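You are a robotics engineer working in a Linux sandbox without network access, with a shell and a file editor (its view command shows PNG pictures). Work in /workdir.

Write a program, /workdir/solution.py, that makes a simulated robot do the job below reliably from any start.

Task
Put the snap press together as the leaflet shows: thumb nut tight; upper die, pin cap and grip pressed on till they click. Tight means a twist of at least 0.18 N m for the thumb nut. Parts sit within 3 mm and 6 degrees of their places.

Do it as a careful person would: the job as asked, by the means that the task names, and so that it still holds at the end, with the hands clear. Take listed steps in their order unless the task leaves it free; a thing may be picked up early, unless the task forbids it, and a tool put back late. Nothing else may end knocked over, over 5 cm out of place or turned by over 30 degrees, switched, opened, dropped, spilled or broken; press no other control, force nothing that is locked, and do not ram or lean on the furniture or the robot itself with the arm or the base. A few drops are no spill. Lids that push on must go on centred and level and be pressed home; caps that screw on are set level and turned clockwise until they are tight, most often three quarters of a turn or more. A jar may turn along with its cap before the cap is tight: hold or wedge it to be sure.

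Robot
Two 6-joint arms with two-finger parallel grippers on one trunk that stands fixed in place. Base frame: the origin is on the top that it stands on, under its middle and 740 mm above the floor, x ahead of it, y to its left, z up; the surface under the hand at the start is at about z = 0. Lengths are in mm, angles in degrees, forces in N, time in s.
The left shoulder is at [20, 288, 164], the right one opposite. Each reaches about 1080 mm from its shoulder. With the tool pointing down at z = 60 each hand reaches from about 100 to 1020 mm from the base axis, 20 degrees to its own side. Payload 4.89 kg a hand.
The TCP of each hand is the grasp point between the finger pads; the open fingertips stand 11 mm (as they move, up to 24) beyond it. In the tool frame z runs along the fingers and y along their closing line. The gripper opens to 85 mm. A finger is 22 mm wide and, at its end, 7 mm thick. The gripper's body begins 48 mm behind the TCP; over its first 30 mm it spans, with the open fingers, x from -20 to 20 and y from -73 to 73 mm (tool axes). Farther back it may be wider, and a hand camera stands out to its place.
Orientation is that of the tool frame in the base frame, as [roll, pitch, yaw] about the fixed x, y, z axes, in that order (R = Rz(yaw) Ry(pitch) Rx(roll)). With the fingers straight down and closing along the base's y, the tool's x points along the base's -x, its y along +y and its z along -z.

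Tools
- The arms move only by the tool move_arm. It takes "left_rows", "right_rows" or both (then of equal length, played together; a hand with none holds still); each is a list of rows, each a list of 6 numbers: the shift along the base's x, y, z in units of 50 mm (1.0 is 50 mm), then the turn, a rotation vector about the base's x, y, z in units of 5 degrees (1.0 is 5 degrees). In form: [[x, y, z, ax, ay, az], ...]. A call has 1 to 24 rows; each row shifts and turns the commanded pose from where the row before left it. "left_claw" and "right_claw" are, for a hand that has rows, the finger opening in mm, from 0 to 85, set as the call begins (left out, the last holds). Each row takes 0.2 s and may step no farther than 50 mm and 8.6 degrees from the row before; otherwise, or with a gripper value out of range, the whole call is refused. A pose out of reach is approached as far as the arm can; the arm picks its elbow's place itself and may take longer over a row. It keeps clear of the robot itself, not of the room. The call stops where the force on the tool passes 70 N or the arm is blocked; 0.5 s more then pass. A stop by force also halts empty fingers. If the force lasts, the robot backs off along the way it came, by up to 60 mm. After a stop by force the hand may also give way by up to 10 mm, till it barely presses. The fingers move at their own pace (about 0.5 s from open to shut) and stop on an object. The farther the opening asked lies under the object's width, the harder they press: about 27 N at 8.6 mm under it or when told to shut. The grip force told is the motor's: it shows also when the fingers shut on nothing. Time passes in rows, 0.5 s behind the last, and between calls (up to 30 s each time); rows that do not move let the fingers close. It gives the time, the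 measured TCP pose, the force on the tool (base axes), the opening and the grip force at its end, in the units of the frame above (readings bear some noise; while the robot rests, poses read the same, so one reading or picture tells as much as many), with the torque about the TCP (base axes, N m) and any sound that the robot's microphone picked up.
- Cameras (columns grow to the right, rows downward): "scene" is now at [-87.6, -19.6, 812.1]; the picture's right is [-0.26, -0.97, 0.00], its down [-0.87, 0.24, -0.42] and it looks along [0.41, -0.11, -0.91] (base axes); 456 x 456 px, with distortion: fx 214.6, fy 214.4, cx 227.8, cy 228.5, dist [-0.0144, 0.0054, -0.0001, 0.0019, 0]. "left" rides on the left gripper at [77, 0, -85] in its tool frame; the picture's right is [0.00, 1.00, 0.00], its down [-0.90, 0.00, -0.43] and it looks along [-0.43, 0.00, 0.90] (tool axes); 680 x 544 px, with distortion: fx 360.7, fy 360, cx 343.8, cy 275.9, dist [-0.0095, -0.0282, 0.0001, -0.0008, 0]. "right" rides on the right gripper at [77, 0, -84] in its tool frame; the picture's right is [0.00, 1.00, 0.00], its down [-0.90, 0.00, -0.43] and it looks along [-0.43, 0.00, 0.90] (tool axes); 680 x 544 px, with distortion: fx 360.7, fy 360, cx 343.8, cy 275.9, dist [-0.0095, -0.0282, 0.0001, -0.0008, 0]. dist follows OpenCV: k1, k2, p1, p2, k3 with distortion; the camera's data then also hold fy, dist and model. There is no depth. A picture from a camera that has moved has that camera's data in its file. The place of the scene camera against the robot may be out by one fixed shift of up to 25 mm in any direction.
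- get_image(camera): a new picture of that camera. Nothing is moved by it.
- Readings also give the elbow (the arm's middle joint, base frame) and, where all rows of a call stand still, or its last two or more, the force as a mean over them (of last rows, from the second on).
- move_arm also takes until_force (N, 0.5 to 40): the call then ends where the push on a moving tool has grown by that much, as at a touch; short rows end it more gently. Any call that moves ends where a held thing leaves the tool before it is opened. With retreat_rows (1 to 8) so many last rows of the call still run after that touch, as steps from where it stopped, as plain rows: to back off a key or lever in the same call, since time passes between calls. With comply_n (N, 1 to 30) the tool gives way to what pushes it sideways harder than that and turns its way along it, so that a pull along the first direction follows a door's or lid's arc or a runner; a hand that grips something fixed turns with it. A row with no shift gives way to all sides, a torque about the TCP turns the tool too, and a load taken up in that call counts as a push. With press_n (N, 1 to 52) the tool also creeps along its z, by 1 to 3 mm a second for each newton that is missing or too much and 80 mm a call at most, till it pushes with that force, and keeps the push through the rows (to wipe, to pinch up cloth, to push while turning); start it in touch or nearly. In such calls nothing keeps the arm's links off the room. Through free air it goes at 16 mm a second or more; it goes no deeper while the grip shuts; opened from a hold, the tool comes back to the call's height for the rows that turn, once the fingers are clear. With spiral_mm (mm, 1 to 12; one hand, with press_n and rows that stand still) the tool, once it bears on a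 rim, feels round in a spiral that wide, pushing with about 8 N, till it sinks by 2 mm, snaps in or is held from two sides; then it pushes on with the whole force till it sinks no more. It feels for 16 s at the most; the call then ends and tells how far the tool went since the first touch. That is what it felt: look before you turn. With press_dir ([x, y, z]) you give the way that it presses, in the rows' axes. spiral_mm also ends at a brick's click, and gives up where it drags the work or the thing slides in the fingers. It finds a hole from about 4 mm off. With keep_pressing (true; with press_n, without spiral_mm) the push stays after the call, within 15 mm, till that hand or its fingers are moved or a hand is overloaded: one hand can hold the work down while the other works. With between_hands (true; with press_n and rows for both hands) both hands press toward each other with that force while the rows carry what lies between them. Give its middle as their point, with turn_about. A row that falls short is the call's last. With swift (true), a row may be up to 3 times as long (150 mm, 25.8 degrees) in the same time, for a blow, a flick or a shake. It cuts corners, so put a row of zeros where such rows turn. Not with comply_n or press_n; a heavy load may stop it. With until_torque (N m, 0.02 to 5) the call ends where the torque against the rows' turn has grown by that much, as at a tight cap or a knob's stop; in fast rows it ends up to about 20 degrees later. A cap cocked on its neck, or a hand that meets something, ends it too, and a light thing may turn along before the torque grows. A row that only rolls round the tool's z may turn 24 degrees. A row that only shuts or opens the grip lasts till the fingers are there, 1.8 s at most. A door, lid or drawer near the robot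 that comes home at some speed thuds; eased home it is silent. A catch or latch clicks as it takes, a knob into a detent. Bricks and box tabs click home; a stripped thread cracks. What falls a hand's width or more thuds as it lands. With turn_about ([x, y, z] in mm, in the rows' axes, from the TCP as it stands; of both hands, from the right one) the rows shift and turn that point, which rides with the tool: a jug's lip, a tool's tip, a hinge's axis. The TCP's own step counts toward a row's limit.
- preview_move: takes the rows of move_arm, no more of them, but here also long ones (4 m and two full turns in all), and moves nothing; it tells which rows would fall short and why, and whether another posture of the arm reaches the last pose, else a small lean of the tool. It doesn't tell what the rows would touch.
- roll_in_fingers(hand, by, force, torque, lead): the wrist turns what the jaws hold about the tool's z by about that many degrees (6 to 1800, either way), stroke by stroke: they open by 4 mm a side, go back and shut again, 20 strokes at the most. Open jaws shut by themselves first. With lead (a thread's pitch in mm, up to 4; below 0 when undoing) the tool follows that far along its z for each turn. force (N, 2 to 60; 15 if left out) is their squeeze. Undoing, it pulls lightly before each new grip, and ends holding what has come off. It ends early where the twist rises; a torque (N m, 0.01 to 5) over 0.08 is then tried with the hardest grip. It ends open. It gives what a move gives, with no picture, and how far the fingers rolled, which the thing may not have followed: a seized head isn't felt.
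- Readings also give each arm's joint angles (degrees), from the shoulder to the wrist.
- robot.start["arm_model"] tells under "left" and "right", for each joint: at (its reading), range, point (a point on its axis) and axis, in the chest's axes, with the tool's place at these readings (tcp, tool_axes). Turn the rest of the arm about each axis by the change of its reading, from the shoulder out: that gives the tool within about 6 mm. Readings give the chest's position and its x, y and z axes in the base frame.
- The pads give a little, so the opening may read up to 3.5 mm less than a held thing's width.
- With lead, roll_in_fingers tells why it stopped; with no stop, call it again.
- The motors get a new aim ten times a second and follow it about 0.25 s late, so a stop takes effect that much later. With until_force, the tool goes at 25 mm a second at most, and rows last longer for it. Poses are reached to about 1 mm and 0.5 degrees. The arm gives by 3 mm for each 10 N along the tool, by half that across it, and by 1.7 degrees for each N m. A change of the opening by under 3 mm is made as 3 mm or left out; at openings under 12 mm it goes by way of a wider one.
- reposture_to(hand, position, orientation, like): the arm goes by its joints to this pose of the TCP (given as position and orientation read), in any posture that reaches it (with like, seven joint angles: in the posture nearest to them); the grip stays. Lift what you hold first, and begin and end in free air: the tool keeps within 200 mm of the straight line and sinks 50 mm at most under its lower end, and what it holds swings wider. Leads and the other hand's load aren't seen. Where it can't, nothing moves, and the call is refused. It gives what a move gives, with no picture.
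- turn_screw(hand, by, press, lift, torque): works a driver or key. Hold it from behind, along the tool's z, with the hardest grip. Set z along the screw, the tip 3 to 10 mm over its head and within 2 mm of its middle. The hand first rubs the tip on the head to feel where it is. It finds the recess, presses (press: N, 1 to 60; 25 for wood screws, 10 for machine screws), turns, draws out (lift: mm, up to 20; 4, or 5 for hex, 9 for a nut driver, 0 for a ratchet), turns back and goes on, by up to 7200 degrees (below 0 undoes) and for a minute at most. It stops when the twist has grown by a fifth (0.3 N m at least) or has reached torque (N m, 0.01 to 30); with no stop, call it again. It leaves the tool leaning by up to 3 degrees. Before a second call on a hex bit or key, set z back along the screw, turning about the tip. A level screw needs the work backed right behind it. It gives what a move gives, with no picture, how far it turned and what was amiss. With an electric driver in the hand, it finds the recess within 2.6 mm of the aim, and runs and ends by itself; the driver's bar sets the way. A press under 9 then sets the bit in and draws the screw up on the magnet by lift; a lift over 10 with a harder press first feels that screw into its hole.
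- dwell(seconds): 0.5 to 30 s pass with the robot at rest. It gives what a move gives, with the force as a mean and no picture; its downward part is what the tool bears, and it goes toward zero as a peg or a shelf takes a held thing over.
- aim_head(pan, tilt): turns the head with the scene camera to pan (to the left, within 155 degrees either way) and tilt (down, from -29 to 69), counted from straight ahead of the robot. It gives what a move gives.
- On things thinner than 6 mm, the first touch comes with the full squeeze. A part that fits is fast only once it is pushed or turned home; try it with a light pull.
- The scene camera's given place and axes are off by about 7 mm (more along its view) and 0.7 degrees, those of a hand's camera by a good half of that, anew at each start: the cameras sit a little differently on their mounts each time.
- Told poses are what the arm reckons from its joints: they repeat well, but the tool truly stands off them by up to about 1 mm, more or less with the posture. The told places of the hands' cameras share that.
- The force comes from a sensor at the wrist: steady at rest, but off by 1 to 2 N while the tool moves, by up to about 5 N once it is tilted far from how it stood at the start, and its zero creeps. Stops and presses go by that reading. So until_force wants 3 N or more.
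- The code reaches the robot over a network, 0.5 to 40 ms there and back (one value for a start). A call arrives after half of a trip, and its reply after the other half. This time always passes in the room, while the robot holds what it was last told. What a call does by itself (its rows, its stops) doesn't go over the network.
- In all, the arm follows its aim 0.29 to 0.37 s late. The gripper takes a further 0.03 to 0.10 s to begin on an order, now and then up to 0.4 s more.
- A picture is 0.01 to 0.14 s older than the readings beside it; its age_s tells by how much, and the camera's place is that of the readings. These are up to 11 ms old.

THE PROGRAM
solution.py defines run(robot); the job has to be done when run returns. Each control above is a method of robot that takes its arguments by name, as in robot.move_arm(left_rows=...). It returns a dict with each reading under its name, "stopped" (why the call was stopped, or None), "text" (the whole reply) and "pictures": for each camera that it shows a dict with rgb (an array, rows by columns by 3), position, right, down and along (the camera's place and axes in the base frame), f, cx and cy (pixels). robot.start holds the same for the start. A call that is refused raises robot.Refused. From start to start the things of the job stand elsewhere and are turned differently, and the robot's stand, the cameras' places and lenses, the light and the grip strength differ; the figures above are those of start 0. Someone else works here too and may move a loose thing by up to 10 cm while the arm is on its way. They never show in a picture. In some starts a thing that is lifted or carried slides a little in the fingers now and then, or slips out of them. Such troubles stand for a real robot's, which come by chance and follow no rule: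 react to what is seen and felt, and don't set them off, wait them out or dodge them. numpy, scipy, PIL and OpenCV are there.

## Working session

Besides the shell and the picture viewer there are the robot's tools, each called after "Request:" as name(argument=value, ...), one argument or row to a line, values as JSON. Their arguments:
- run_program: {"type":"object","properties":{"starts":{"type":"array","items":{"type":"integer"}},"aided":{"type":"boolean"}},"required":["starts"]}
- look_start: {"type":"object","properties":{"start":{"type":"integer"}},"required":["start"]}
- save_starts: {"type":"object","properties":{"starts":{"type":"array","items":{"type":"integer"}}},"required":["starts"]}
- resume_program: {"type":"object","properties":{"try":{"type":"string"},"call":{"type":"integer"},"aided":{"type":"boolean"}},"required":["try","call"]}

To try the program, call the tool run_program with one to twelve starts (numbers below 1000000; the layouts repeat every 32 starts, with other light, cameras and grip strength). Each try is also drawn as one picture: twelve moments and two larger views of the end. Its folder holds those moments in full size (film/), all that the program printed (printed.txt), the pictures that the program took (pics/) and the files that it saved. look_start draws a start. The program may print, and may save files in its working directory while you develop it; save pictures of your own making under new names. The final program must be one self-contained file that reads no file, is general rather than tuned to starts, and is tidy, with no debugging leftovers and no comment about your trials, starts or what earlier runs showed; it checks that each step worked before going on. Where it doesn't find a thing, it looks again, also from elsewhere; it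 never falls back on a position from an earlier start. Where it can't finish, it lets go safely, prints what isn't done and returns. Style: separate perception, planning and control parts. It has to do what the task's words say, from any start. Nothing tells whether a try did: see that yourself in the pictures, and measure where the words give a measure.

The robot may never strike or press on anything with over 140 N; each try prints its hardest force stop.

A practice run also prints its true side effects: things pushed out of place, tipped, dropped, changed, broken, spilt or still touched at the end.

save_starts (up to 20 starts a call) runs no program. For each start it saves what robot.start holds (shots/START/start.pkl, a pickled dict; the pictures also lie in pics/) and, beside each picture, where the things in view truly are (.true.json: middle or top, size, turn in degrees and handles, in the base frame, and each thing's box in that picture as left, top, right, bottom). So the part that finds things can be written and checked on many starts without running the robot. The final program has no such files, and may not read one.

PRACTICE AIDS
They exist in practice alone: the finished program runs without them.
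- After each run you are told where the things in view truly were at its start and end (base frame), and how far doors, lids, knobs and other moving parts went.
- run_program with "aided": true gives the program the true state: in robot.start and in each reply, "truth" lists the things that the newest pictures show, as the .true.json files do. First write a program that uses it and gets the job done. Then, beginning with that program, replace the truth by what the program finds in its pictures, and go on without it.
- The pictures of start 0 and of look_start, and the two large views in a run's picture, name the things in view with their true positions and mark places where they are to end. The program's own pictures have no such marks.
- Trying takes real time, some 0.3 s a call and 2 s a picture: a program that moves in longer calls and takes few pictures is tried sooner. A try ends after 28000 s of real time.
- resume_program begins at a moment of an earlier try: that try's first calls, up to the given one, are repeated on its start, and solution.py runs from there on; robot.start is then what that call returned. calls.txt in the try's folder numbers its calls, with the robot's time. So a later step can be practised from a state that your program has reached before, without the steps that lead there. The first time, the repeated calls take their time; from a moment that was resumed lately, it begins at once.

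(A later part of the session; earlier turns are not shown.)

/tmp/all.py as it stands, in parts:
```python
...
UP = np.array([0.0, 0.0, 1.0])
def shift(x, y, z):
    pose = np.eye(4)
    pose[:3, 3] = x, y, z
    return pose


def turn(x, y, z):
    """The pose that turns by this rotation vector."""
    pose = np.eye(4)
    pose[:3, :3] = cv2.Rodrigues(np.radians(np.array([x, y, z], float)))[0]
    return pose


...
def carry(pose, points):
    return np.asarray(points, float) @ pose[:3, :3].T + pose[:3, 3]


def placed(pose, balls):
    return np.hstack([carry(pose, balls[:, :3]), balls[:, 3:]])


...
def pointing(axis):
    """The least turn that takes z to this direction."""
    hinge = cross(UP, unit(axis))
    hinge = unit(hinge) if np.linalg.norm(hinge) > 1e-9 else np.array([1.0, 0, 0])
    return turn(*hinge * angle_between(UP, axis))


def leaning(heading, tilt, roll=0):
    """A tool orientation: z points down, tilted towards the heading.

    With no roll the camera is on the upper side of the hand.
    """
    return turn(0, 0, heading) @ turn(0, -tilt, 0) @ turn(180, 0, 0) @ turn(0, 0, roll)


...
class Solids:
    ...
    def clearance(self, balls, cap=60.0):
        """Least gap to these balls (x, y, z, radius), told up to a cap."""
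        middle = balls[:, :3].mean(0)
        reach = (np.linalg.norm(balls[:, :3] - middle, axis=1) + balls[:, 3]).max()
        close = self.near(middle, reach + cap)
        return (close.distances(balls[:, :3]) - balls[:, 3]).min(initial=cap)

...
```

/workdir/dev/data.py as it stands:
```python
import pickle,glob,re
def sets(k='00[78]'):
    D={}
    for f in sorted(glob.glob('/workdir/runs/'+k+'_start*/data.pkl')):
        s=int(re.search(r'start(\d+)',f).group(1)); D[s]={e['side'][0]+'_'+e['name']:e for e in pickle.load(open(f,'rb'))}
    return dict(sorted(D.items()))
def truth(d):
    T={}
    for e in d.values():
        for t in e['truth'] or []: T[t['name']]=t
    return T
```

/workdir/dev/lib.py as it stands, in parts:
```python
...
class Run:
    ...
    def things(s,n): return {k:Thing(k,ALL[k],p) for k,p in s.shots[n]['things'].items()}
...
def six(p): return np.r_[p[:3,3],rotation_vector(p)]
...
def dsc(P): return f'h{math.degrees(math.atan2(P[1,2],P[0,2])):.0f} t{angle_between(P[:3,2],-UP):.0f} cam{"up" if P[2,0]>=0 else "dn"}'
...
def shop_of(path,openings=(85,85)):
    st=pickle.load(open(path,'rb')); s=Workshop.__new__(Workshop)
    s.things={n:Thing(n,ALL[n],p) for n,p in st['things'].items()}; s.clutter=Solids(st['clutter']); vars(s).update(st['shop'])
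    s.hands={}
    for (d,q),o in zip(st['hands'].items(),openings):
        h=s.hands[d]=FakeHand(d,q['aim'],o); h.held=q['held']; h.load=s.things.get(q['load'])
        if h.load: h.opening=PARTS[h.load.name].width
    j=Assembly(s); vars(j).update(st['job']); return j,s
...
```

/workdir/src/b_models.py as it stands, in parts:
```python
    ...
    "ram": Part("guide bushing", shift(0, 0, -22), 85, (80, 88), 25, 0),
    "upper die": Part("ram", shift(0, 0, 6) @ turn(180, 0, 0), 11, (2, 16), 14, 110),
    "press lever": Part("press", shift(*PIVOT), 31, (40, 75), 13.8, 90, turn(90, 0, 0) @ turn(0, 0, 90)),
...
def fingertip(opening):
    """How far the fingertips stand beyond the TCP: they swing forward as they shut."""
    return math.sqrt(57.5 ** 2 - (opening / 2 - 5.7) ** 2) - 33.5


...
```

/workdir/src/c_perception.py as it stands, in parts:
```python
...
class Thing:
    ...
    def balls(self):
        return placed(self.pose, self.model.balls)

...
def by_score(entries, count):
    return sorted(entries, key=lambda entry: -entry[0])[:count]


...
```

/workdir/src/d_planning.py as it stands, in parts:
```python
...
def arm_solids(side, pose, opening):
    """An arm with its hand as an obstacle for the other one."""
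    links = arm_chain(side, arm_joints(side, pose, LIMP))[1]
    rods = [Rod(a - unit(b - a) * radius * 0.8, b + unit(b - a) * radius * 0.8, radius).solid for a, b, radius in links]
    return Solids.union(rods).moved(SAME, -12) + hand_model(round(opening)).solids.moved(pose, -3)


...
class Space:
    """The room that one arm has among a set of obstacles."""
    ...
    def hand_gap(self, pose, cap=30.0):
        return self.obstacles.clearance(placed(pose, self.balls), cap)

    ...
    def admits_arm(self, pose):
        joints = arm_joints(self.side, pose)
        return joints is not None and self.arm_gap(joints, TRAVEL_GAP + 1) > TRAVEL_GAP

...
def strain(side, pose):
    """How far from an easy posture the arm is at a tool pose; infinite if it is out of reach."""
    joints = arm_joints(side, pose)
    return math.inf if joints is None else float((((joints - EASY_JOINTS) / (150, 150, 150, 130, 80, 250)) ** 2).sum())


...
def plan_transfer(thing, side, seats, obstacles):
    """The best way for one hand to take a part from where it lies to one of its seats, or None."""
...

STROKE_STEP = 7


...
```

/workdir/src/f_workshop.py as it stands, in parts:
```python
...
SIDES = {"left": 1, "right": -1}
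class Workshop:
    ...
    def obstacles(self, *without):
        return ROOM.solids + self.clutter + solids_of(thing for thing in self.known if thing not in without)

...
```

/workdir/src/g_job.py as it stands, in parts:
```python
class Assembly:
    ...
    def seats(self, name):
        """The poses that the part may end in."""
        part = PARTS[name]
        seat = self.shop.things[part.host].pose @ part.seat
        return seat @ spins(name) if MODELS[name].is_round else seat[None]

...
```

```bash
cd /workdir && cat src/f_workshop.py src/g_job.py
```

```text
# =============================================================================
# The job
# =============================================================================

FOUND = 0.42
PRESS_SHARPNESS = 0.3
LEAFLET_ZONE = Box((455, 800), (-700, 400), (0, 290)).solid
UNSEEN = LEAFLET_ZONE + Box((120, 460), (-700, 700), (0, 110)).solid
SIDES = {"left": 1, "right": -1}


class Workshop:
    """What is known of the bench, and the two hands that look at it and move over it."""

    def __init__(self, robot):
        readings = dict(robot.start)
        self.hands = {side: Hand(robot, side, readings) for side in SIDES}
        self.things = {}
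        self.mounted = ["press board"]
        self.clutter = UNSEEN

    @property
    def known(self):
        for hand in self.hands.values():
            if hand.load:
                hand.load.pose = hand.pose @ hand.held
        return list(self.things.values())

    @property
    def press(self):
        return self.things["press"]

    def move_press(self, pose):
        """Notes a new pose of the press, and with it of all that is mounted on it."""
        move = pose @ inverse(self.press.pose)
        for name in ["press", *self.mounted]:
            self.things[name].pose = move @ self.things[name].pose

    def other(self, hand):
        return next(other for other in self.hands.values() if other is not hand)

    def nearest_hand(self, point):
        return self.hands["left" if point[1] > self.press.pose[1, 3] else "right"]

    def obstacles(self, *without):
        return ROOM.solids + self.clutter + solids_of(thing for thing in self.known if thing not in without)

    def space(self, hand, opening=None):
        other = self.other(hand)
        obstacles = self.obstacles(hand.load) + arm_solids(other.side, other.pose, other.opening)
        load = hand.load and placed(hand.held, hand.load.model.balls)
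        return Space(hand.side, obstacles, hand.opening if opening is None else opening, load)

    # --- Moving

    def withdraw(self, hand):
        """Takes a hand straight out into free air."""
        out = self.space(hand).way_out(hand.pose)
        if out is None:
            out = shift(0, 0, 20) @ hand.pose @ shift(0, 0, -30)
        if not np.allclose(out, hand.pose):
            hand.aim = hand.pose
            hand.line(out, 8)

    def park(self, hand):
        place = self.press.pose[:3, 3] + (0, 450 * SIDES[hand.side], 350)
        self.travel(hand, shift(*place) @ leaning(180, 0), give_way=False)

    def travel(self, hand, goal, claw=None, give_way=True):
        """Takes a hand to a pose, or to the free air straight before it; the other hand may have to give way."""
        self.withdraw(hand)
        end = self.space(hand, claw).way_out(goal)
        route = None if end is None else self.space(hand, max(hand.opening, claw or 0)).route(hand.pose, end)
        if route is not None:
            hand.follow(route, claw)
        elif give_way:
            self.park(self.other(hand))
            self.travel(hand, goal, claw, give_way=False)
        else:
            raise Trouble(f"the {hand.side} arm finds no free way")

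    # --- Looking

    def look(self, hand):
        picture = hand.picture()
        grippers = [Thing(each.side, hand_model(round(each.opening), each is not hand), each.pose)
                    for each in self.hands.values()]
        return View(picture, hand.camera, grippers, Thing("pads", pad_model(hand.opening), hand.pose))

    def look_from(self, hand, choices, keep_off=Solids()):
        """A view from the first of these tool poses that the hand can get to, in a list."""
        space = self.space(hand, FULL_OPENING)
        for pose in itertools.islice(filter(Space(hand.side, space.obstacles + keep_off, FULL_OPENING).admits,
                                            choices), 4):
            route = space.route(hand.pose, pose)
            if route is not None:
                hand.follow(route, FULL_OPENING)
                return [self.look(hand)]
        return []

    def look_towards(self, hand, target, distance, heading, tilt):
        """A view of a place from about this distance and direction, in a list."""
        self.withdraw(hand)
        changes = sorted(itertools.product((0, 40), (0, -15, 15, -30, 30), (0, -10, 10)), key=np.linalg.norm)
        return self.look_from(hand, (viewpoint(target, *np.add((distance, heading, tilt), change))
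                                     for change in changes))

    def look_at(self, hand, thing, eyes=(), distances=(170, 230), tilts=(40, 25), keep_off=Solids()):
        """The view of a thing that adds most to those from these places, in a list."""
        self.withdraw(hand)
        other = self.other(hand)
        blockers = (solids_of(each for each in self.known if each.name != thing.name).grown(-1) + self.clutter
                    + arm_solids(other.side, other.pose, other.opening))
        return self.look_from(hand, viewpoints(hand.side, hand.pose, thing, blockers, eyes, distances, tilts), keep_off)

    def sweep(self, hand):
        """Views of the hand's half of the bench."""
        side = SIDES[hand.side]
        target = self.press.pose[:3, 3] + (0, 280 * side, 10)
        self.park(self.other(hand))
        return self.look_towards(hand, target, 330, 0, 30) + self.look_towards(hand, target, 330, 90 * side, 25)

    def circle(self, hand):
        """Views of the press from three sides."""
        target = self.press.pose[:3, 3] + 100 * UP
        return [view for distance, heading, tilt in ((270, 20, 20), (250, 80, 50), (250, 140, 35))
                for view in self.look_towards(hand, target, distance, -heading * SIDES[hand.side], tilt)]

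    def add(self, name, model, views, region, upright_only=False, merit=FOUND):
        """Searches views for a thing, and keeps it if it is found."""
        results = search(Thing(name, model, SAME), views, self.known, region, upright_only)
        if results and results[0][0] > merit:
            self.things[name] = results[0][1]
        return name in self.things

    def find_press(self):
        views = []
        for ahead, aside, tilt in ((330, 240, 0), (300, 170, 15), (380, 280, 0)):
            for side, hand in self.hands.items():
                views += self.look_towards(hand, (ahead, aside * SIDES[side], 0), 440, 0, tilt)
            if self.add("press", PRESS, views, ((200, 480), (-300, 300), (PRESS.centre[2],) * 2), True):
                self.things["press board"] = Thing("press board", PRESS_BOARD, self.press.pose)
                return views
        raise Trouble("the press is not to be seen")

    def survey(self):
        """Finds the press, the boards, the leaflet and the parts, and learns how the cameras sit."""
        for hand in self.hands.values():
            hand.line(shift(0, 0, 350 - hand.pose[2, 3]) @ hand.pose, 40)
        views, close = self.find_press(), []
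        ends = BENCH_ENDS.solids.moved(shift(0, self.press.pose[1, 3], 0))
        self.clutter += ends
        for hand in self.hands.values():
            views += self.sweep(hand)
            close += self.circle(hand)
        calibrate(self.press, close, self.known)
        self.things["press board"].pose = self.press.pose
        for view in views:
            view.refresh()
        views += close
        middle = self.press.pose[1, 3]
        for name, model, ahead in (("leaflet", LEAFLET, (450, 650)), ("small board", SMALL_BOARD, (220, 460)),
                                   ("lever board", LEVER_BOARD, (220, 460))):
            self.add(name, model, views, (ahead, (middle - 420, middle + 420), (model.centre[2],) * 2), True, 0.55)
        self.things.update({name: Thing(name, MODELS[name], home) for name in PARTS for home in self.homes(name)})
        for name in sorted(set(PARTS) - set(self.things), key=lambda name: -MODELS[name].radius):
            self.add(name, MODELS[name], views, ((150, 490), (middle - 500, middle + 450), (8, 44)), merit=0.3)
        self.clutter = ends + heaps(views, self.known) + (Solids() if "leaflet" in self.things else LEAFLET_ZONE)

    def track_press(self, views, hand):
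        """Corrects the pose of the press as the arm of the first view reckons; if it is gone, this hand seeks it."""
        press = self.press.at(shift(*self.press.pose[:2, 3], 0) @ turn(0, 0, rotation_vector(self.press.pose)[2]))
        seen = sightings(press, views, self.known)
        fit(seen, [(press, (3, 3, 0.7, 0.1, 0.1, 1.5))] + [(view, BETWEEN_ARMS) for view in views[1:]],
            (10, 6, 4, 3, 2))
        if sharpness(seen) > PRESS_SHARPNESS:
            self.move_press(press.pose)
            return
        x, y, z = press.centre
        views = [view for heading in (0, -60 * SIDES[hand.side])
                 for view in self.look_towards(hand, (x, y, z), 400, heading, 25)]
        others = [thing for thing in self.known if thing.name not in self.mounted]
        for merit, found in search(press, views, others, ((x - 130, x + 130), (y - 130, y + 130), (z, z)), True)[:1]:
            if merit > FOUND:
                self.move_press(found.pose)
        raise Trouble("the press has been moved")

    def guesses(self, name, views):
        """Yields places to look for a part at: where it was, round about in these views, then anywhere."""
        thing, middle = Thing(name, MODELS[name], SAME), self.press.pose[1, 3]
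        if name in self.things:
            thing = self.things.pop(name)
            yield thing
            x, y, _ = thing.centre
            yield from distinct(search(thing, views, self.known, ((x - 130, x + 130), (y - 130, y + 130), (8, 44))), 1)
        first = self.nearest_hand(thing.centre)
        views = []
        for hand in (first, self.other(first)):
            views += self.sweep(hand) + self.circle(hand)
            yield from distinct(search(thing, views, self.known, ((0, 720), (middle - 640, middle + 640), (8, 44))), 2)

    def homes(self, name):
        """The pose of a part on its board, in a list, if it has a place there."""
        board, home = HOMES.get(name, (None, None))
        return [self.things[board].pose @ home] if board in self.things else []

    def locate(self, name):
        """Finds a loose part afresh from close by; gives the views that show it."""
        seen = []
        for guess in self.guesses(name, seen):
            for _ in range(2):
                self.things[name] = guess
                hand, views = self.nearest_hand(guess.centre), []
                for _ in range(2):
                    views += self.look_at(hand, guess, [view.eye for view in views],
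                                          (170, 230) if guess.model.radius < 50 else (210, 260))
                del self.things[name]
                seen += views
                region = [(middle - reach, middle + reach) for middle, reach in zip(guess.centre, (20, 20, 12))]
                merit, found = search(guess, views, self.known, region, tried=[guess.pose, *self.homes(name)])[0]
                if merit > FOUND and len(views) == 2:
                    self.things[name] = found
                    return views
                if merit < 0.3:
                    break
                guess = found
        raise Trouble(f"the {name} is not to be found")


class Assembly:
    """The steps of the leaflet."""

    def __init__(self, shop):
        self.shop = shop
        self.done = []

    def seats(self, name):
        """The poses that the part may end in."""
        part = PARTS[name]
        seat = self.shop.things[part.host].pose @ part.seat
        return seat @ spins(name) if MODELS[name].is_round else seat[None]

    def pick(self, name):
        shop, part = self.shop, PARTS[name]
        views = shop.locate(name)
        thing = shop.things[name]
        if name == "return spring" and thing.pose[2, 2] < -0.3:
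            thing.pose = thing.about_centre(turn(180, 0, 0)).pose
        near = shop.nearest_hand(thing.centre)
        plan = (plan_transfer(thing, near.side, self.seats(name), shop.obstacles(thing))
                or plan_transfer(thing, shop.other(near).side, self.seats(name), shop.obstacles(thing)))
        if plan is None:
            raise Trouble(f"there is no way to take the {name}")
        hand = shop.hands[plan.side]
        shop.travel(hand, thing.pose @ plan.grasp, part.width + PICK_PLAY)
        for _ in range(2):
            views.append(shop.look(hand))
            if not follow_up(thing, views, shop.known):
                raise Trouble(f"the {name} has been moved")
            hand.creep(thing.pose @ plan.grasp)
            hand.settle(thing.pose @ plan.grasp)
        hand.grip()
        if abs(hand.opening - part.width) > 3.5:
            hand.rest(1, claw=part.width + PICK_PLAY)
            raise Trouble(f"the fingers missed the {name}")
        hand.load, hand.held = thing, as_gripped(name, inverse(hand.pose) @ thing.pose)
        hand.line(shift(0, 0, LIFT) @ hand.pose, 8)
        return hand

    def gauge(self, hand, views):
        """Measures how the load sits in the fingers, and where its host is."""
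        shop, thing = self.shop, hand.load
        known, host = shop.known, shop.things[PARTS[thing.name].host]
        slack = [(view, BETWEEN_ARMS) for view in views[1:]]
        shop.track_press(views, shop.other(hand))
        seen = sightings(shop.press, views, known)
        pinch = hand.pose @ shift(0, 0, fingertip(hand.opening) - 8)
        freedoms = [(thing, (3, 0.25, 3, 0.5, 6, 0.5), pinch)]
        seen += sightings(thing, views, known)
        if host is not shop.press:
            seen += sightings(host, views, known)
            freedoms.append((host, (0.7, 0.7, 0.7, 1, 1, 0 if host.model.is_round else 1)))
        fit(seen, freedoms + slack, (8, 6, 4, 3, 2, 2))
        hand.held = inverse(hand.pose) @ thing.pose
        return sharpness(sightings(thing, views, known))

    def seat_for(self, hand):
        """Of the poses that the load may end in, the best for the way it is held."""
        name = hand.load.name
        setting = plan_seat(name, hand.side, inverse(hand.held), self.seats(name), self.shop.obstacles(hand.load))
        if setting is None:
            raise Trouble(f"the {name} can't be set as it is held")
        return setting[1]

    def line_up(self, hand):
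        """Brings the load before its seat and measures it there; gives the seat."""
        shop, thing = self.shop, hand.load
        part, host = PARTS[thing.name], shop.things[PARTS[thing.name].host]
        on_host = inverse(host.pose) @ self.seat_for(hand)

        def poised():
            return host.pose @ on_host @ shift(0, 0, part.lead) @ inverse(hand.held)

        shop.travel(hand, poised())
        hand.creep(poised())
        views = [shop.look(hand)]
        at_seat = arm_solids(hand.side, host.pose @ on_host @ inverse(hand.held), hand.opening + RELEASE_PLAY)
        lengthwise = [thing.centre + hand.pose[:3, :3] @ way for way in ((1, 0, 0), (1, 0, 1), (0, 0, 1), (1, 0, -1))]
        views += shop.look_at(shop.other(hand), thing, lengthwise, (170, 210, 260), (75, 60, 45, 30), at_seat)
        self.gauge(hand, views)
        hand.settle(poised())
        return host.pose @ on_host

    def depth_left(self, hand, seat):
        return (inverse(seat) @ hand.pose @ hand.held)[2, 3]

    def slide(self, hand, seat, force=6):
        """Moves the load along its way in till it meets something; gives how far it is from the seat."""
        goal = seat @ shift(0, 0, -2.5) @ inverse(hand.held)
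        hand.line(goal, 2.5, until_force=force)
        return self.depth_left(hand, seat)

    def insert(self, hand, seat):
        """Slides the load to its seat; where it catches, it feels round for the way in."""
        for _ in range(4):
            caught = self.slide(hand, seat)
            if caught < 1.6:
                return
            hand.play([hand.aim] * 2, press_n=8, press_dir=(-seat[:3, 2]).tolist(), spiral_mm=3)
            aside = inverse(seat) @ hand.pose @ hand.held
            if aside[2, 3] > caught - 1.2:
                break
            seat = seat @ shift(*aside[:2, 3], 0)
        raise Trouble(f"the {hand.load.name} doesn't go in")

    def release(self, hand):
        thing = hand.load
        thing.pose = hand.pose @ hand.held
        hand.load = None
        hand.rest(1, claw=PARTS[thing.name].width + RELEASE_PLAY)
        self.shop.withdraw(hand)

    def set_in(self, name, short=0.0):
        hand = self.pick(name)
        seat = self.line_up(hand)
        self.insert(hand, seat @ shift(0, 0, short))
        self.release(hand)
        self.shop.things[name].pose = seat @ shift(0, 0, short)
        self.shop.mounted.append(name)

    def stroke(self, hand, poses, twist):
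        """Turns the nut through these poses and goes back.

        Gives whether the twist was reached, and how far aside the nut seems to be from where it was taken to be.
        """
        width, free = PARTS["thumb nut"].width, hand.force
        hand.grip()
        if abs(hand.opening - width) > 3.5:
            hand.rest(1, claw=width + RELEASE_PLAY)
            raise Trouble("the fingers missed the thumb nut")
        push = hand.force - free
        reached = hand.play(poses[1:], until_torque=twist)
        push += hand.force
        hand.rest(1, claw=width + RELEASE_PLAY)
        push -= hand.force
        got_to = np.argmin([angle_between(pose[:3, 1], hand.pose[:3, 1]) for pose in poses])
        hand.play(poses[got_to::-1])
        return reached, push * (0.06, 0.06, 0)

    def tighten(self):
        """Screws the thumb nut down till it resists in two strokes running, then firmly home."""
        shop = self.shop
        nut, seat = shop.things["thumb nut"], self.seats("thumb nut")[0]
        side, poses = max(((side, plan_stroke(side, seat, shop.obstacles(nut))) for side in SIDES),
                          key=lambda plan: len(plan[1]))
        hand, resisted = shop.hands[side], 0
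        shop.travel(hand, poses[0], PARTS[nut.name].width + RELEASE_PLAY)
        hand.creep(poses[0])
        for _ in range(3200 // (STROKE_STEP * (len(poses) - 1))):
            reached, aside = self.stroke(hand, poses, 0.24)
            poses = [shift(*aside) @ pose for pose in poses]
            hand.play(poses[:1])
            resisted = resisted + 1 if reached else 0
            if resisted == 2:
                break
        slow = [between(a, b, share / 4) for a, b in zip(poses[:6], poses[1:]) for share in range(4)]
        self.stroke(hand, slow, 0.42)
        nut.pose = seat
        shop.withdraw(hand)


def run(robot):
    shop = Workshop(robot)
    shop.survey()
```

```bash
cd /workdir && cat dev/wrap.py dev/build.py dev/lib.py dev/s/s7.py
```

```text
# ---------------------------------------------------------------- dev wrapper
import pickle, base64, zlib, time, traceback, re
from PIL import Image
np.set_printoptions(precision=2, suppress=True, linewidth=200)
def dsc(P): return f'h{math.degrees(math.atan2(P[1,2],P[0,2])):.0f} t{angle_between(P[:3,2],-UP):.0f} cam{"up" if P[2,0]>=0 else "dn"}'
def six(p): return np.r_[p[:3,3],rotation_vector(p)]
class Proxy:
    def __init__(s, robot, n=0):
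        s._r=robot; s.n=n; s.start=robot.start; s.Refused=robot.Refused; s.verbose=False; s.truth={}; s.t=robot.start.get('t',0); s.shots=[]
        s.truth.update({t['name']:t for t in robot.start.get('truth') or []})
    def __getattr__(s, k):
        f=getattr(s._r,k)
        def call(**a):
            r=f(**a); s.n+=1; s.t=r.get('t',s.t); s.last=r
            s.truth.update({t['name']:t for t in r.get('truth') or []})
            known={'t','text','stopped','pictures','truth','chest position','chest axes','head pan, tilt'}
            extra={q:v for q,v in r.items() if q not in known and not q.startswith(('left','right','stopped in'))}
            if k!='get_image' and (s.verbose or 'spiral_mm' in a or r['stopped'] or extra or 'click' in r['text'] or 'thud' in r['text']):
                o={q:v for q,v in a.items() if not q.endswith('rows')}
                msg=' '.join(f"{d[0]}:p{np.array(r[d+'_position'])} F{np.array(r[d+'_contact_force'])} T{np.array(r[d+'_wrist_torque'])} o{r[d+'_opening']} g{r[d+'_grip_force']}" for d in('left','right') if d+'_rows' in a or a.get('hand')==d)
                log(f'   [{k}] {o} {msg} stop={(r["stopped"] or '').replace('the force on the tool changed by as much as was asked; the commanded pose now lies on the row','ASKED').replace("'s line, as far along as the tool got",'')} {extra or ""}')
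                if s.verbose==2: log(r['text'])
                elif 'spiral_mm' in a: log('   ',[l for l in r['text'].splitlines() if ':' not in l[:22] or 'spiral' in l or 'felt' in l])
            return r
        return call
PX=None; TILES=[]; SHOTS=[]
LOG=[]
def log(*a): LOG.append(f'#{PX.n} t{PX.t:.0f} '+' '.join(map(str,a)))
def tile(v,things,others=None,size=300,pad=14,label='',focus=None):
    others=others or Solids(); P=[]
    for t in things: P.append(v.outline(t,Solids.union([others]+[o.solids for o in things if o is not t]))[1])
    uv=np.vstack(P); f=v.project(carry(focus.pose,np.vstack(focus.model.hulls))) if focus else uv
    if not len(f): return np.zeros((size,size,3),np.uint8)
    c=(f.min(0)+f.max(0))/2; S=size/((f.max(0)-f.min(0)).max()+2*pad)
    M=np.array([[S,0,size/2-S*c[0]],[0,S,size/2-S*c[1]]])
    im=cv2.warpAffine((255*np.clip(v.image,0,1)**.75).astype(np.uint8),M,(size,size),flags=cv2.INTER_CUBIC)
    for q in uv:
        x,y=np.round(M[:,:2]@q+M[:,2]).astype(int)
        if 0<x<size and 0<y<size: im[y-1:y+1,x-1:x+1]=(255,0,255)
    cv2.putText(im,label,(3,14),0,.45,(0,255,255)); return im
def flush_tiles():
    for k in range(0,len(TILES),24):
        ims=TILES[k:k+24]
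        while len(ims)%6: ims.append(np.zeros_like(ims[0]))
        Image.fromarray(np.vstack([np.hstack(ims[i:i+6]) for i in range(0,len(ims),6)])).save(f'tiles{k//24}.jpg',quality=88)
    pickle.dump(SHOTS,open('shots.pkl','wb'))
TN={'press':'press frame','small board':'small parts board','leaflet':'press leaflet'}
def against(t):
    q=PX.truth.get(TN.get(t.name,t.name))
    s=f'{t.name} c{t.centre} ax{t.pose[:3,2]}'
    return s+(f' err{t.centre-q["centre"]} tilt {q["tilt"]}' if q else '')
def state_of(job):
    s=job.shop
    return dict(things={n:t.pose for n,t in s.things.items()},clutter=s.clutter.rows.astype(np.float32),job={k:v for k,v in vars(job).items() if k!='shop'},
      shop={k:v for k,v in vars(s).items() if k not in('things','clutter','hands')},
      hands={d:dict(cam=h.camera.pose,cast=h.camera.cast,aim=h.aim,held=h.held,load=h.load and h.load.name) for d,h in s.hands.items()},n=PX.n)
ALL=lambda:{**MODELS,'press':PRESS,'press board':PRESS_BOARD,'small board':SMALL_BOARD,'lever board':LEVER_BOARD,'leaflet':LEAFLET}
def restore(job,st):
    s=job.shop; s.things={n:Thing(n,ALL()[n],p) for n,p in st['things'].items()}; s.clutter=Solids(st['clutter']); vars(job).update(st['job']); vars(s).update(st['shop'])
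    for d,h in s.hands.items():
        q=st['hands'][d]; h.camera.pose=q['cam']; h.camera.cast=q['cast']; h.aim=q['aim']; h.held=q['held']; h.load=s.things.get(q['load'])
    PX.n=CALL or st['n']
def mark(label=''):
    pickle.dump(state_of(JOB),open(f'state{PX.n}.pkl','wb')); log('== state',label)
def patch(cls,name,after=None,before=None):
    f=getattr(cls,name)
    def g(self,*a,**k):
        if before: before(self,*a,**k)
        t0=time.process_time(); r=f(self,*a,**k)
        if after: after(self,r,time.process_time()-t0,*a,**k)
        return r
    setattr(cls,name,g)
def _pic(h,r,dt): h._pic=r
patch(Hand,'picture',_pic)
def _look(s,v,dt,h):
    v.n=PX.n; v.side=h.side
    SHOTS.append(dict(n=PX.n,side=h.side,picture={k:x for k,x in h._pic.items() if k!='rgb'},hands={d:(q.pose,q.opening) for d,q in s.hands.items()},cam=h.camera.pose,cast=h.camera.cast,
        things={t.name:t.pose for t in s.known},truth=PX.last.get('truth'),load={d:q.load and q.load.name for d,q in s.hands.items()}))
patch(Workshop,'look',_look)
def show(views,things,label,focus=None,pad=14):
    for v in views: TILES.append(tile(v,things,solids_of(t for t in JOB.shop.known if t not in things),label=f'{v.n}{v.side[0]} {label}',focus=focus or things[0],pad=pad))
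_search=search
def search(thing,views,*a,**k):
    t0=time.process_time(); R=_search(thing,views,*a,**k)
    if R: log(f'  search {R[0][0]:.2f} {against(R[0][1])} {time.process_time()-t0:.0f}s')
    else: log('  search nothing',thing.name)
    return R
_plan=plan_transfer
def plan_transfer(thing,*a,**k):
    t0=time.process_time(); p=_plan(thing,*a,**k)
    if p:
        def d(P): return f'h{math.degrees(math.atan2(P[1,2],P[0,2])):.0f} t{angle_between(P[:3,2],-UP):.0f} cam{"up" if P[2,0]>=0 else "dn"}'
        log(f'  plan {p.side} tcp{p.grasp[:3,3]} pick {d(thing.pose@p.grasp)} set {d(p.seat@p.grasp)} {time.process_time()-t0:.0f}s')
    return p
_cal=calibrate
def calibrate(press,views,known):
    m=_cal(press,views,known); log(f'  calib {m:.2f}',against(press),*[six(c.pose) for c in dict.fromkeys(v.camera for v in views)]); return m
_fu=follow_up
def follow_up(thing,views,known):
    c=thing.centre; r=_fu(thing,views,known); m=sharpness(sightings(thing,views[-1:],known)); log(f'  follow {m:.2f} d{thing.centre-c}',against(thing)); show(views[-1:],[thing],f'follow {m:.2f}'); return r
def retry(f,*a):
    for k in range(3):
        try: return f(*a)
        except Trouble as e: log('TROUBLE',e)
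    raise Trouble('gave up')
def _loc(s,views,dt,name): show(views,[s.things[name]],name)
patch(Workshop,'locate',_loc)
def _tp(s,r,dt,views,hand): log('  press',[round(float(sharpness(sightings(s.press,[v],s.known))),2) for v in views],six(s.press.pose),(PX.truth.get('press frame') or {}).get('centre'))
patch(Workshop,'track_press',_tp)
def _g0(s,h,views): s._held=h.held
def _g(s,m,dt,h,views):
    host=s.shop.things[PARTS[h.load.name].host]; d=h.held@shift(*h.load.model.centre); e=s._held@shift(*h.load.model.centre); del s._held
    log(f'  gauge {m:.2f} views {len(views)} d{d[:3,3]-e[:3,3]} r{rotation_vector(d@inverse(e))} slack',*[six(v.pose)[:3] for v in views],against(h.load),'| host',six(inverse(s.shop.press.pose)@host.pose)[:3])
    show(views,list(dict.fromkeys([h.load,host,s.shop.press])),f'{h.load.name} {m:.2f}',pad=40)
patch(Assembly,'gauge',_g,_g0)
patch(Assembly,'pick',lambda s,h,dt,n:(log(f'  picked {n} opening {h.opening} cpu {dt:.0f}s'),mark('picked '+n)))
patch(Assembly,'slide',lambda s,r,dt,h,*a,**k:log(f'  slide left {r:.2f} F{h.force}'))
def run(robot):
    global PX,JOB
    PX=Proxy(robot); JOB=Assembly(Workshop(PX))
    if STATE: restore(JOB,pickle.loads(zlib.decompress(base64.b64decode(STATE))))
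    try: script(JOB,JOB.shop)
    except Exception as e: log(traceback.format_exc()[-900:]); print(repr(e))
    finally: log('end'); flush_tiles(); open('log.txt','w').write('\n'.join(LOG)+'\n')
"""build.py final | build.py SCRIPT [statefile]"""
import sys,glob,base64,zlib,re
src=''.join(open(f).read() for f in sorted(glob.glob('/workdir/src/[a-z]_*.py')))
if sys.argv[1]!='final':
    st=base64.b64encode(zlib.compress(open(sys.argv[2],'rb').read(),9)).decode() if len(sys.argv)>2 else ''
    src+=open('/workdir/dev/wrap.py').read()+'\n'+open(sys.argv[1]).read()+f'\nSTATE={st!r}\nCALL={sys.argv[3] if len(sys.argv)>3 else None}\n'
compile(src,'solution.py','exec'); open('/workdir/solution.py','w').write(src); print(len(src.splitlines()),'lines')
import glob,sys,time,pickle,re,os
sys.path.insert(0,'/workdir/dev')
_src=''.join(open(f).read() for f in sorted(glob.glob('/workdir/src/[a-z]_*.py')))
open('/tmp/all.py','w').write(_src)
exec(compile(_src,'/tmp/all.py','exec'))
from data import *
from PIL import Image
np.set_printoptions(precision=2,suppress=True,linewidth=160)
ALL={**MODELS,'press':PRESS,'press board':PRESS_BOARD,'small board':SMALL_BOARD,'lever board':LEVER_BOARD,'leaflet':LEAFLET}
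def mkviews(d):
    cams={'left':Camera(),'right':Camera()}; V={}
    for n,e in d.items():
        v=View(e['picture'],cams[e['side']],[Thing('hand',hand_model(round(e['opening']),False),e['pose'])],Thing('pads',pad_model(e['opening']),e['pose'])); v.tool=e['pose']; v.name=n; v.opening=e['opening']; V[n]=v
    return cams,V
def rundir(k): return glob.glob(f'/workdir/runs/{k}*')[0]
class Run:
    """shots of a dev run: view(n) and things(n)"""
    def __init__(s,k):
        s.dir=rundir(k); s.shots={e['n']:e for e in pickle.load(open(s.dir+'/shots.pkl','rb'))}
        s.cams={}
        for e in s.shots.values():
            c=s.cams.setdefault(e['side'],Camera()); c.pose=e['cam']; c.cast=e['cast']
        s.files={}
        for side in('left','right'):
            fs=sorted((f for f in glob.glob(s.dir+f'/pics/*_{side}.png')),key=lambda f:int(os.path.basename(f).split('_')[0]))
            ns=[n for n,e in s.shots.items() if e['side']==side]
            s.files.update(zip(ns,fs[len(fs)-len(ns):]))
    def view(s,n):
        e=s.shots[n]; pic=dict(e['picture'],rgb=np.array(Image.open(s.files[n]).convert('RGB')))
        p,o=e['hands'][e['side']]
        v=View(pic,s.cams[e['side']],[Thing(d,hand_model(round(q[1]),d!=e['side']),q[0]) for d,q in e['hands'].items()],Thing('pads',pad_model(o),p)); v.n=n; v.side=e['side']; v.tool=p; return v
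    def things(s,n): return {k:Thing(k,ALL[k],p) for k,p in s.shots[n]['things'].items()}
    def truth(s,n): return {t['name']:t for t in s.shots[n]['truth'] or []}
def six(p): return np.r_[p[:3,3],rotation_vector(p)]
def tile(v,things,others=None,size=300,pad=10,label='',focus=None):
    others=others or Solids(); P=[]
    for t in things: P.append(v.outline(t,Solids.union([others]+[o.solids for o in things if o is not t]))[1])
    uv=np.vstack(P); f=v.project(carry(focus.pose,np.vstack(focus.model.hulls))) if focus else uv
    if not len(f): return np.zeros((size,size,3),np.uint8)
    c=(f.min(0)+f.max(0))/2; S=size/((f.max(0)-f.min(0)).max()+2*pad)
    M=np.array([[S,0,size/2-S*c[0]],[0,S,size/2-S*c[1]]])
    im=cv2.warpAffine((255*np.clip(v.image,0,1)**.75).astype(np.uint8),M,(size,size),flags=cv2.INTER_CUBIC)
    for q in uv:
        x,y=np.round(M[:,:2]@q+M[:,2]).astype(int)
        if 0<x<size and 0<y<size: im[y-1:y+1,x-1:x+1]=(255,0,255)
    cv2.putText(im,label,(3,14),0,.45,(0,255,255)); return im
def sheet(ims,out,cols):
    ims=list(ims)
    while len(ims)%cols: ims.append(np.zeros_like(ims[0]))
    Image.fromarray(np.vstack([np.hstack(ims[i:i+cols]) for i in range(0,len(ims),cols)])).save(out)
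def dsc(P): return f'h{math.degrees(math.atan2(P[1,2],P[0,2])):.0f} t{angle_between(P[:3,2],-UP):.0f} cam{"up" if P[2,0]>=0 else "dn"}'
class FakeHand:
    def __init__(s,side,pose,opening): s.side,s.pose,s.opening,s.load,s.held=side,pose,opening,None,SAME
def shop_of(path,openings=(85,85)):
    st=pickle.load(open(path,'rb')); s=Workshop.__new__(Workshop)
    s.things={n:Thing(n,ALL[n],p) for n,p in st['things'].items()}; s.clutter=Solids(st['clutter']); vars(s).update(st['shop'])
    s.hands={}
    for (d,q),o in zip(st['hands'].items(),openings):
        h=s.hands[d]=FakeHand(d,q['aim'],o); h.held=q['held']; h.load=s.things.get(q['load'])
        if h.load: h.opening=PARTS[h.load.name].width
    j=Assembly(s); vars(j).update(st['job']); return j,s
def tune(build,params,name,pose,V,known,free=(2,2,0,0,0,0),steps=(.6,.3,.15),rounds=2):
    """coordinate search of model dims on mean fit residual"""
    def score(p):
        t=Thing(name,build(*p),pose)
        for v in V: v.pose=SAME; v.refresh()
        seen=sightings(t,V,known); fit(seen,[(t,free)]+[(v,(.3,.3,.3,.05,.05,.05)) for v in V],(3,2,2))
        tot=n=0
        for v,_,o in seen:
            _,px,nr=v.outline(t,o)
            if len(px)>3:
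                off,q=v.match(t,px,nr,2.5); tot+=(q*np.exp(-(off/.7)**2)).sum(); n+=len(px)
        return tot/n,t
    p=list(params); best,t=score(p)
    for st in steps:
        for k in list(range(len(p)))*rounds:
            for sg in(1,-1):
                q=list(p); q[k]+=sg*st; s,u=score(q)
                if s>best: best,p,t=s,q,u; break
    print(name,np.round(p,2),round(best,3),six(t.pose)); return t
def script(job,shop):
    h=shop.hands['left']; h.held=as_gripped('ram',h.held@shift(0,0,1.5))
    seat=job.line_up(h); mark('lined')
    seat=seat@shift(1.5,0,0)
    job.insert(h,seat); log(job.depth_left(h,seat))
    mark('ram in')
    PX.verbose=1
    for f in (10,20,35):
        h.play([h.aim]*4,press_n=f); log('depth',job.depth_left(h,seat))
    PX.verbose=0
    job.release(h); shop.things['ram'].pose=job.seats('ram')[0]; shop.mounted.append('ram'); mark('ram done')
    v=shop.look_at(shop.hands['left'],shop.things['ram'],tilts=(70,60)); show(v,[shop.things['ram'],shop.press],'ram',pad=40)
    log(PX.truth['ram'],PX.truth['return spring'])
```

```bash
cd /workdir; cat runs/025_start5/log.txt | cut -c1-260; ls runs/025_start5
```

```text
#421 t762   press [0.61, 0.6] [330.21  29.75   0.06   0.02  -0.03  -0.04] [330.0, 30.0, 98.0]
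#421 t762   gauge 0.56 views 2 d[ 0.73 -0.25 -0.47] r[ 0.24  0.06 -0.  ] slack [0. 0. 0.] [-1.43  0.27  0.06] ram c[330.63  -3.48 210.33] ax[0.01 0.   1.  ] err[ 0.63 -0.48  0.33] tilt 179 | host [  0.29 -34.67 101.85]
#422 t763 == state lined
#424 t772   slide left 0.42 F[-0.6  1.4  4.7]
#424 t772 0.4183344574373251
#424 t772 == state ram in
#425 t773    [move_arm] {'press_n': 10} l:p[330.9  -4.9 182.7] F[-1.   0.7  8.1] T[0.09 0.07 0.01] o24.8 g43.4 stop= 
#425 t773 depth 0.41807473028619313
#426 t775    [move_arm] {'press_n': 20} l:p[331.   -5.  182.6] F[-2.4  2.3 17.5] T[0.14 0.13 0.01] o24.8 g44.0 stop= 
#426 t775 depth 0.3163835749123649
#427 t776    [move_arm] {'press_n': 35} l:p[331.5  -5.5 176.8] F[-1.6  1.4 25.2] T[0.   0.01 0.01] o24.8 g44.1 stop= 
#427 t776 depth -5.487739156800629
#429 t780 == state ram done
#433 t787 {'name': 'ram', 'centre': [330.0, -4.0, 125.0], 'size': [25.0, 25.0, 90.0], 'yaw': 50.0, 'tilt': 180, 'foot_top_z': [80.0, 170.0]} {'name': 'return spring', 'centre': [330.0, -5.0, 147.0], 'size': [21.0, 20.0, 26.0], 'yaw': -16.0, 'tilt': 0, 'foot_to
#433 t787 end
calls.txt
film
film.png
log.txt
pics
printed.txt
shots.pkl
solution.py
state422.pkl
state424.pkl
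state429.pkl
tiles0.jpg
```

View /tmp/leaf.png

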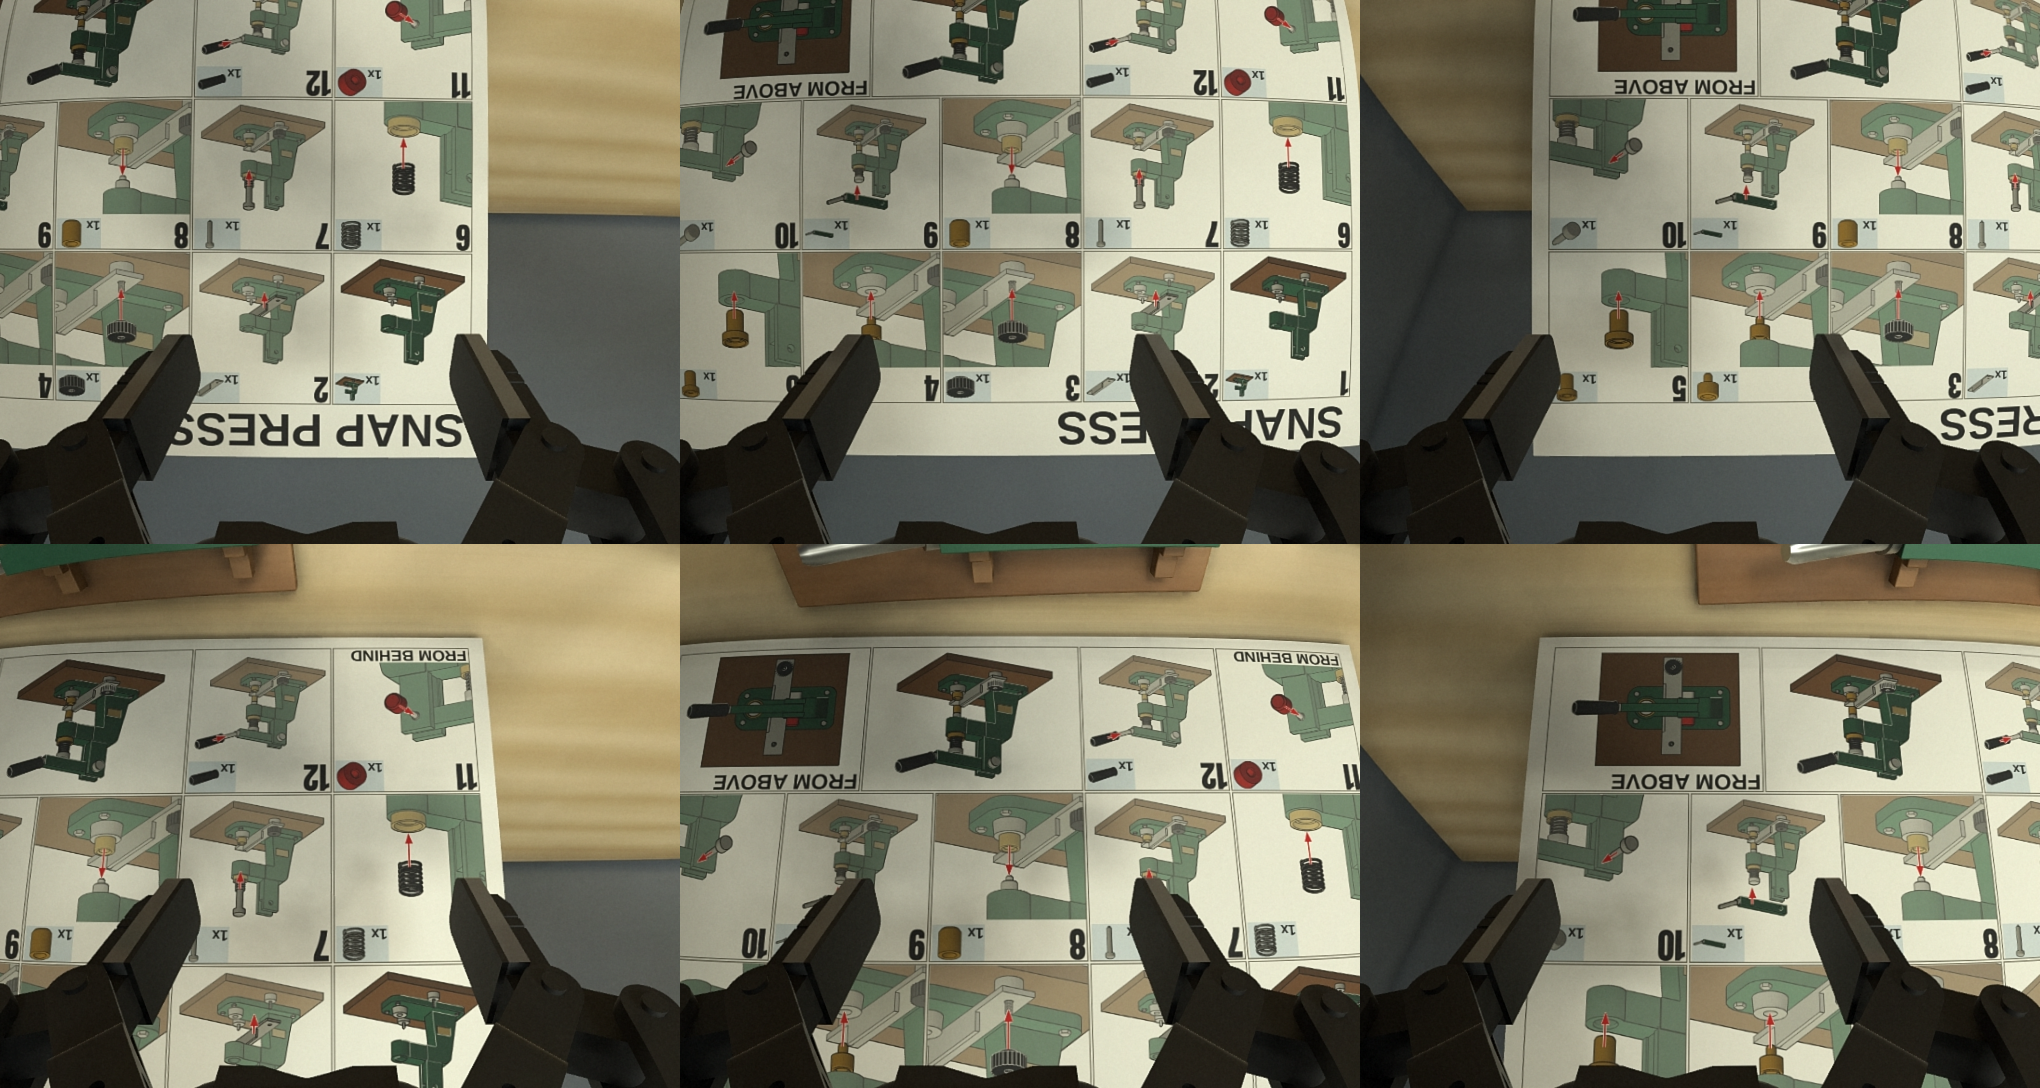

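```bash
cd /workdir && python3 - <<'E'
import re
p='src/b_models.py'; s=open(p).read()
s=s.replace('''turn(180, 0, 0), 11, (2, 16), 14, 110)''','''turn(180, 0, 0), 8, (2, 16), 14, 110)''')
open(p,'w').write(s)
p='src/d_planning.py'; s=open(p).read()
s=s.replace('''STROKE_STEP = 7
''','''BRACE_LEAD = 7.0


def plan_brace(side, point, push, obstacles):
    """The tool pose just before the one in which the shut fingertips push on a point, or None."""
    space, tips = Space(side, obstacles, 0), np.array([(x, y, fingertip(0)) for x in (-8, 8) for y in (-5, 5)])
    rated = []
    for slant, heading, roll in itertools.product((0, 20, 35, 50, 65), range(0, 360, 15), (0, 90, 180, 270)):
        pose = pointing(-push) @ leaning(heading, slant, roll)
        depths = carry(pose, tips) @ push
        foremost = carry(pose, tips[depths > depths.max() - 0.1].mean(0))
        pose = shift(*point - foremost - BRACE_LEAD * push) @ pose
        rated.append((-slant / 60 - 0.5 * strain(side, pose), pose))
    for _, pose in by_score(rated, len(rated)):
        if (space.admits_arm(pose) and space.hand_gap(pose) > 4
                and obstacles.clearance(placed(pose, space.balls[space.balls[:, 2] < -10])) > 8):
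            return pose
    return None


STROKE_STEP = 7
''')
open(p,'w').write(s)
E
cat > /tmp/t20.py <<'E'
exec(open('/workdir/dev/lib.py').read())
job,shop=shop_of('/workdir/runs/025_start5/state429.pkl')
for n,t in shop.things.items(): print(n,six(t.pose))
t=shop.things['upper die']
for side in SIDES:
    t0=time.time(); p=plan_transfer(t,side,job.seats('upper die'),shop.obstacles(t))
    print(side,p and (p.grasp[:3,3],dsc(t.pose@p.grasp),dsc(p.seat@p.grasp),Space(side,shop.obstacles(t),22).hand_gap(p.seat@p.grasp),Space(side,shop.obstacles(t),22).hand_gap(p.seat@shift(0,0,8)@p.grasp)),time.time()-t0)
    if p:
        o='left' if side=='right' else 'right'
        t0=time.time();b=plan_brace(o,carry(shop.things['ram'].pose,(0,0,90)),-UP,shop.obstacles()+arm_solids(side,p.seat@p.grasp,22)); print(' brace',b is not None and (dsc(b),b[:3,3],b[:3,1]),time.time()-t0)
E
OMP_NUM_THREADS=1 python3 /tmp/t20.py
```

```text
press [330.21  29.75   0.06   0.02  -0.03  -0.04]
press board [330.21  29.75   0.06   0.02  -0.03  -0.04]
leaflet [ 589.77 -239.09    0.     -0.      0.     -0.03]
small board [325.1  266.35  -0.    -0.     0.     2.9 ]
lever board [ 358.77 -250.59    0.     -0.     -0.      2.24]
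upper die [267.45 218.38  24.   179.94   4.55  -0.  ]
pivot pin [ 276.1  -183.77    8.5    -0.     -0.      2.24]
press lever [ 430.39 -162.73   28.     -0.     -0.      2.24]
lever grip [ 351.95 -386.04    9.57  110.74   20.73 -119.52]
pin cap [ 315.19 -258.36    8.38   -3.85    1.44  119.87]
edge guide [330.62  34.81  30.48  -0.21  -0.16   0.08]
thumb nut [260.19  34.79  35.02   0.02  -0.03  -0.04]
lower die [330.16  -5.26  32.04   0.03  -0.03 -40.04]
guide bushing [330.41  -4.96 101.9   -0.11  -0.24 -60.04]
return spring [330.37  -4.89 134.54  -0.2   -0.12 -90.04]
ram [330.47  -5.04  79.9   -0.11  -0.24 -60.04]
left None 3.9799036979675293
right None 4.4521636962890625
```

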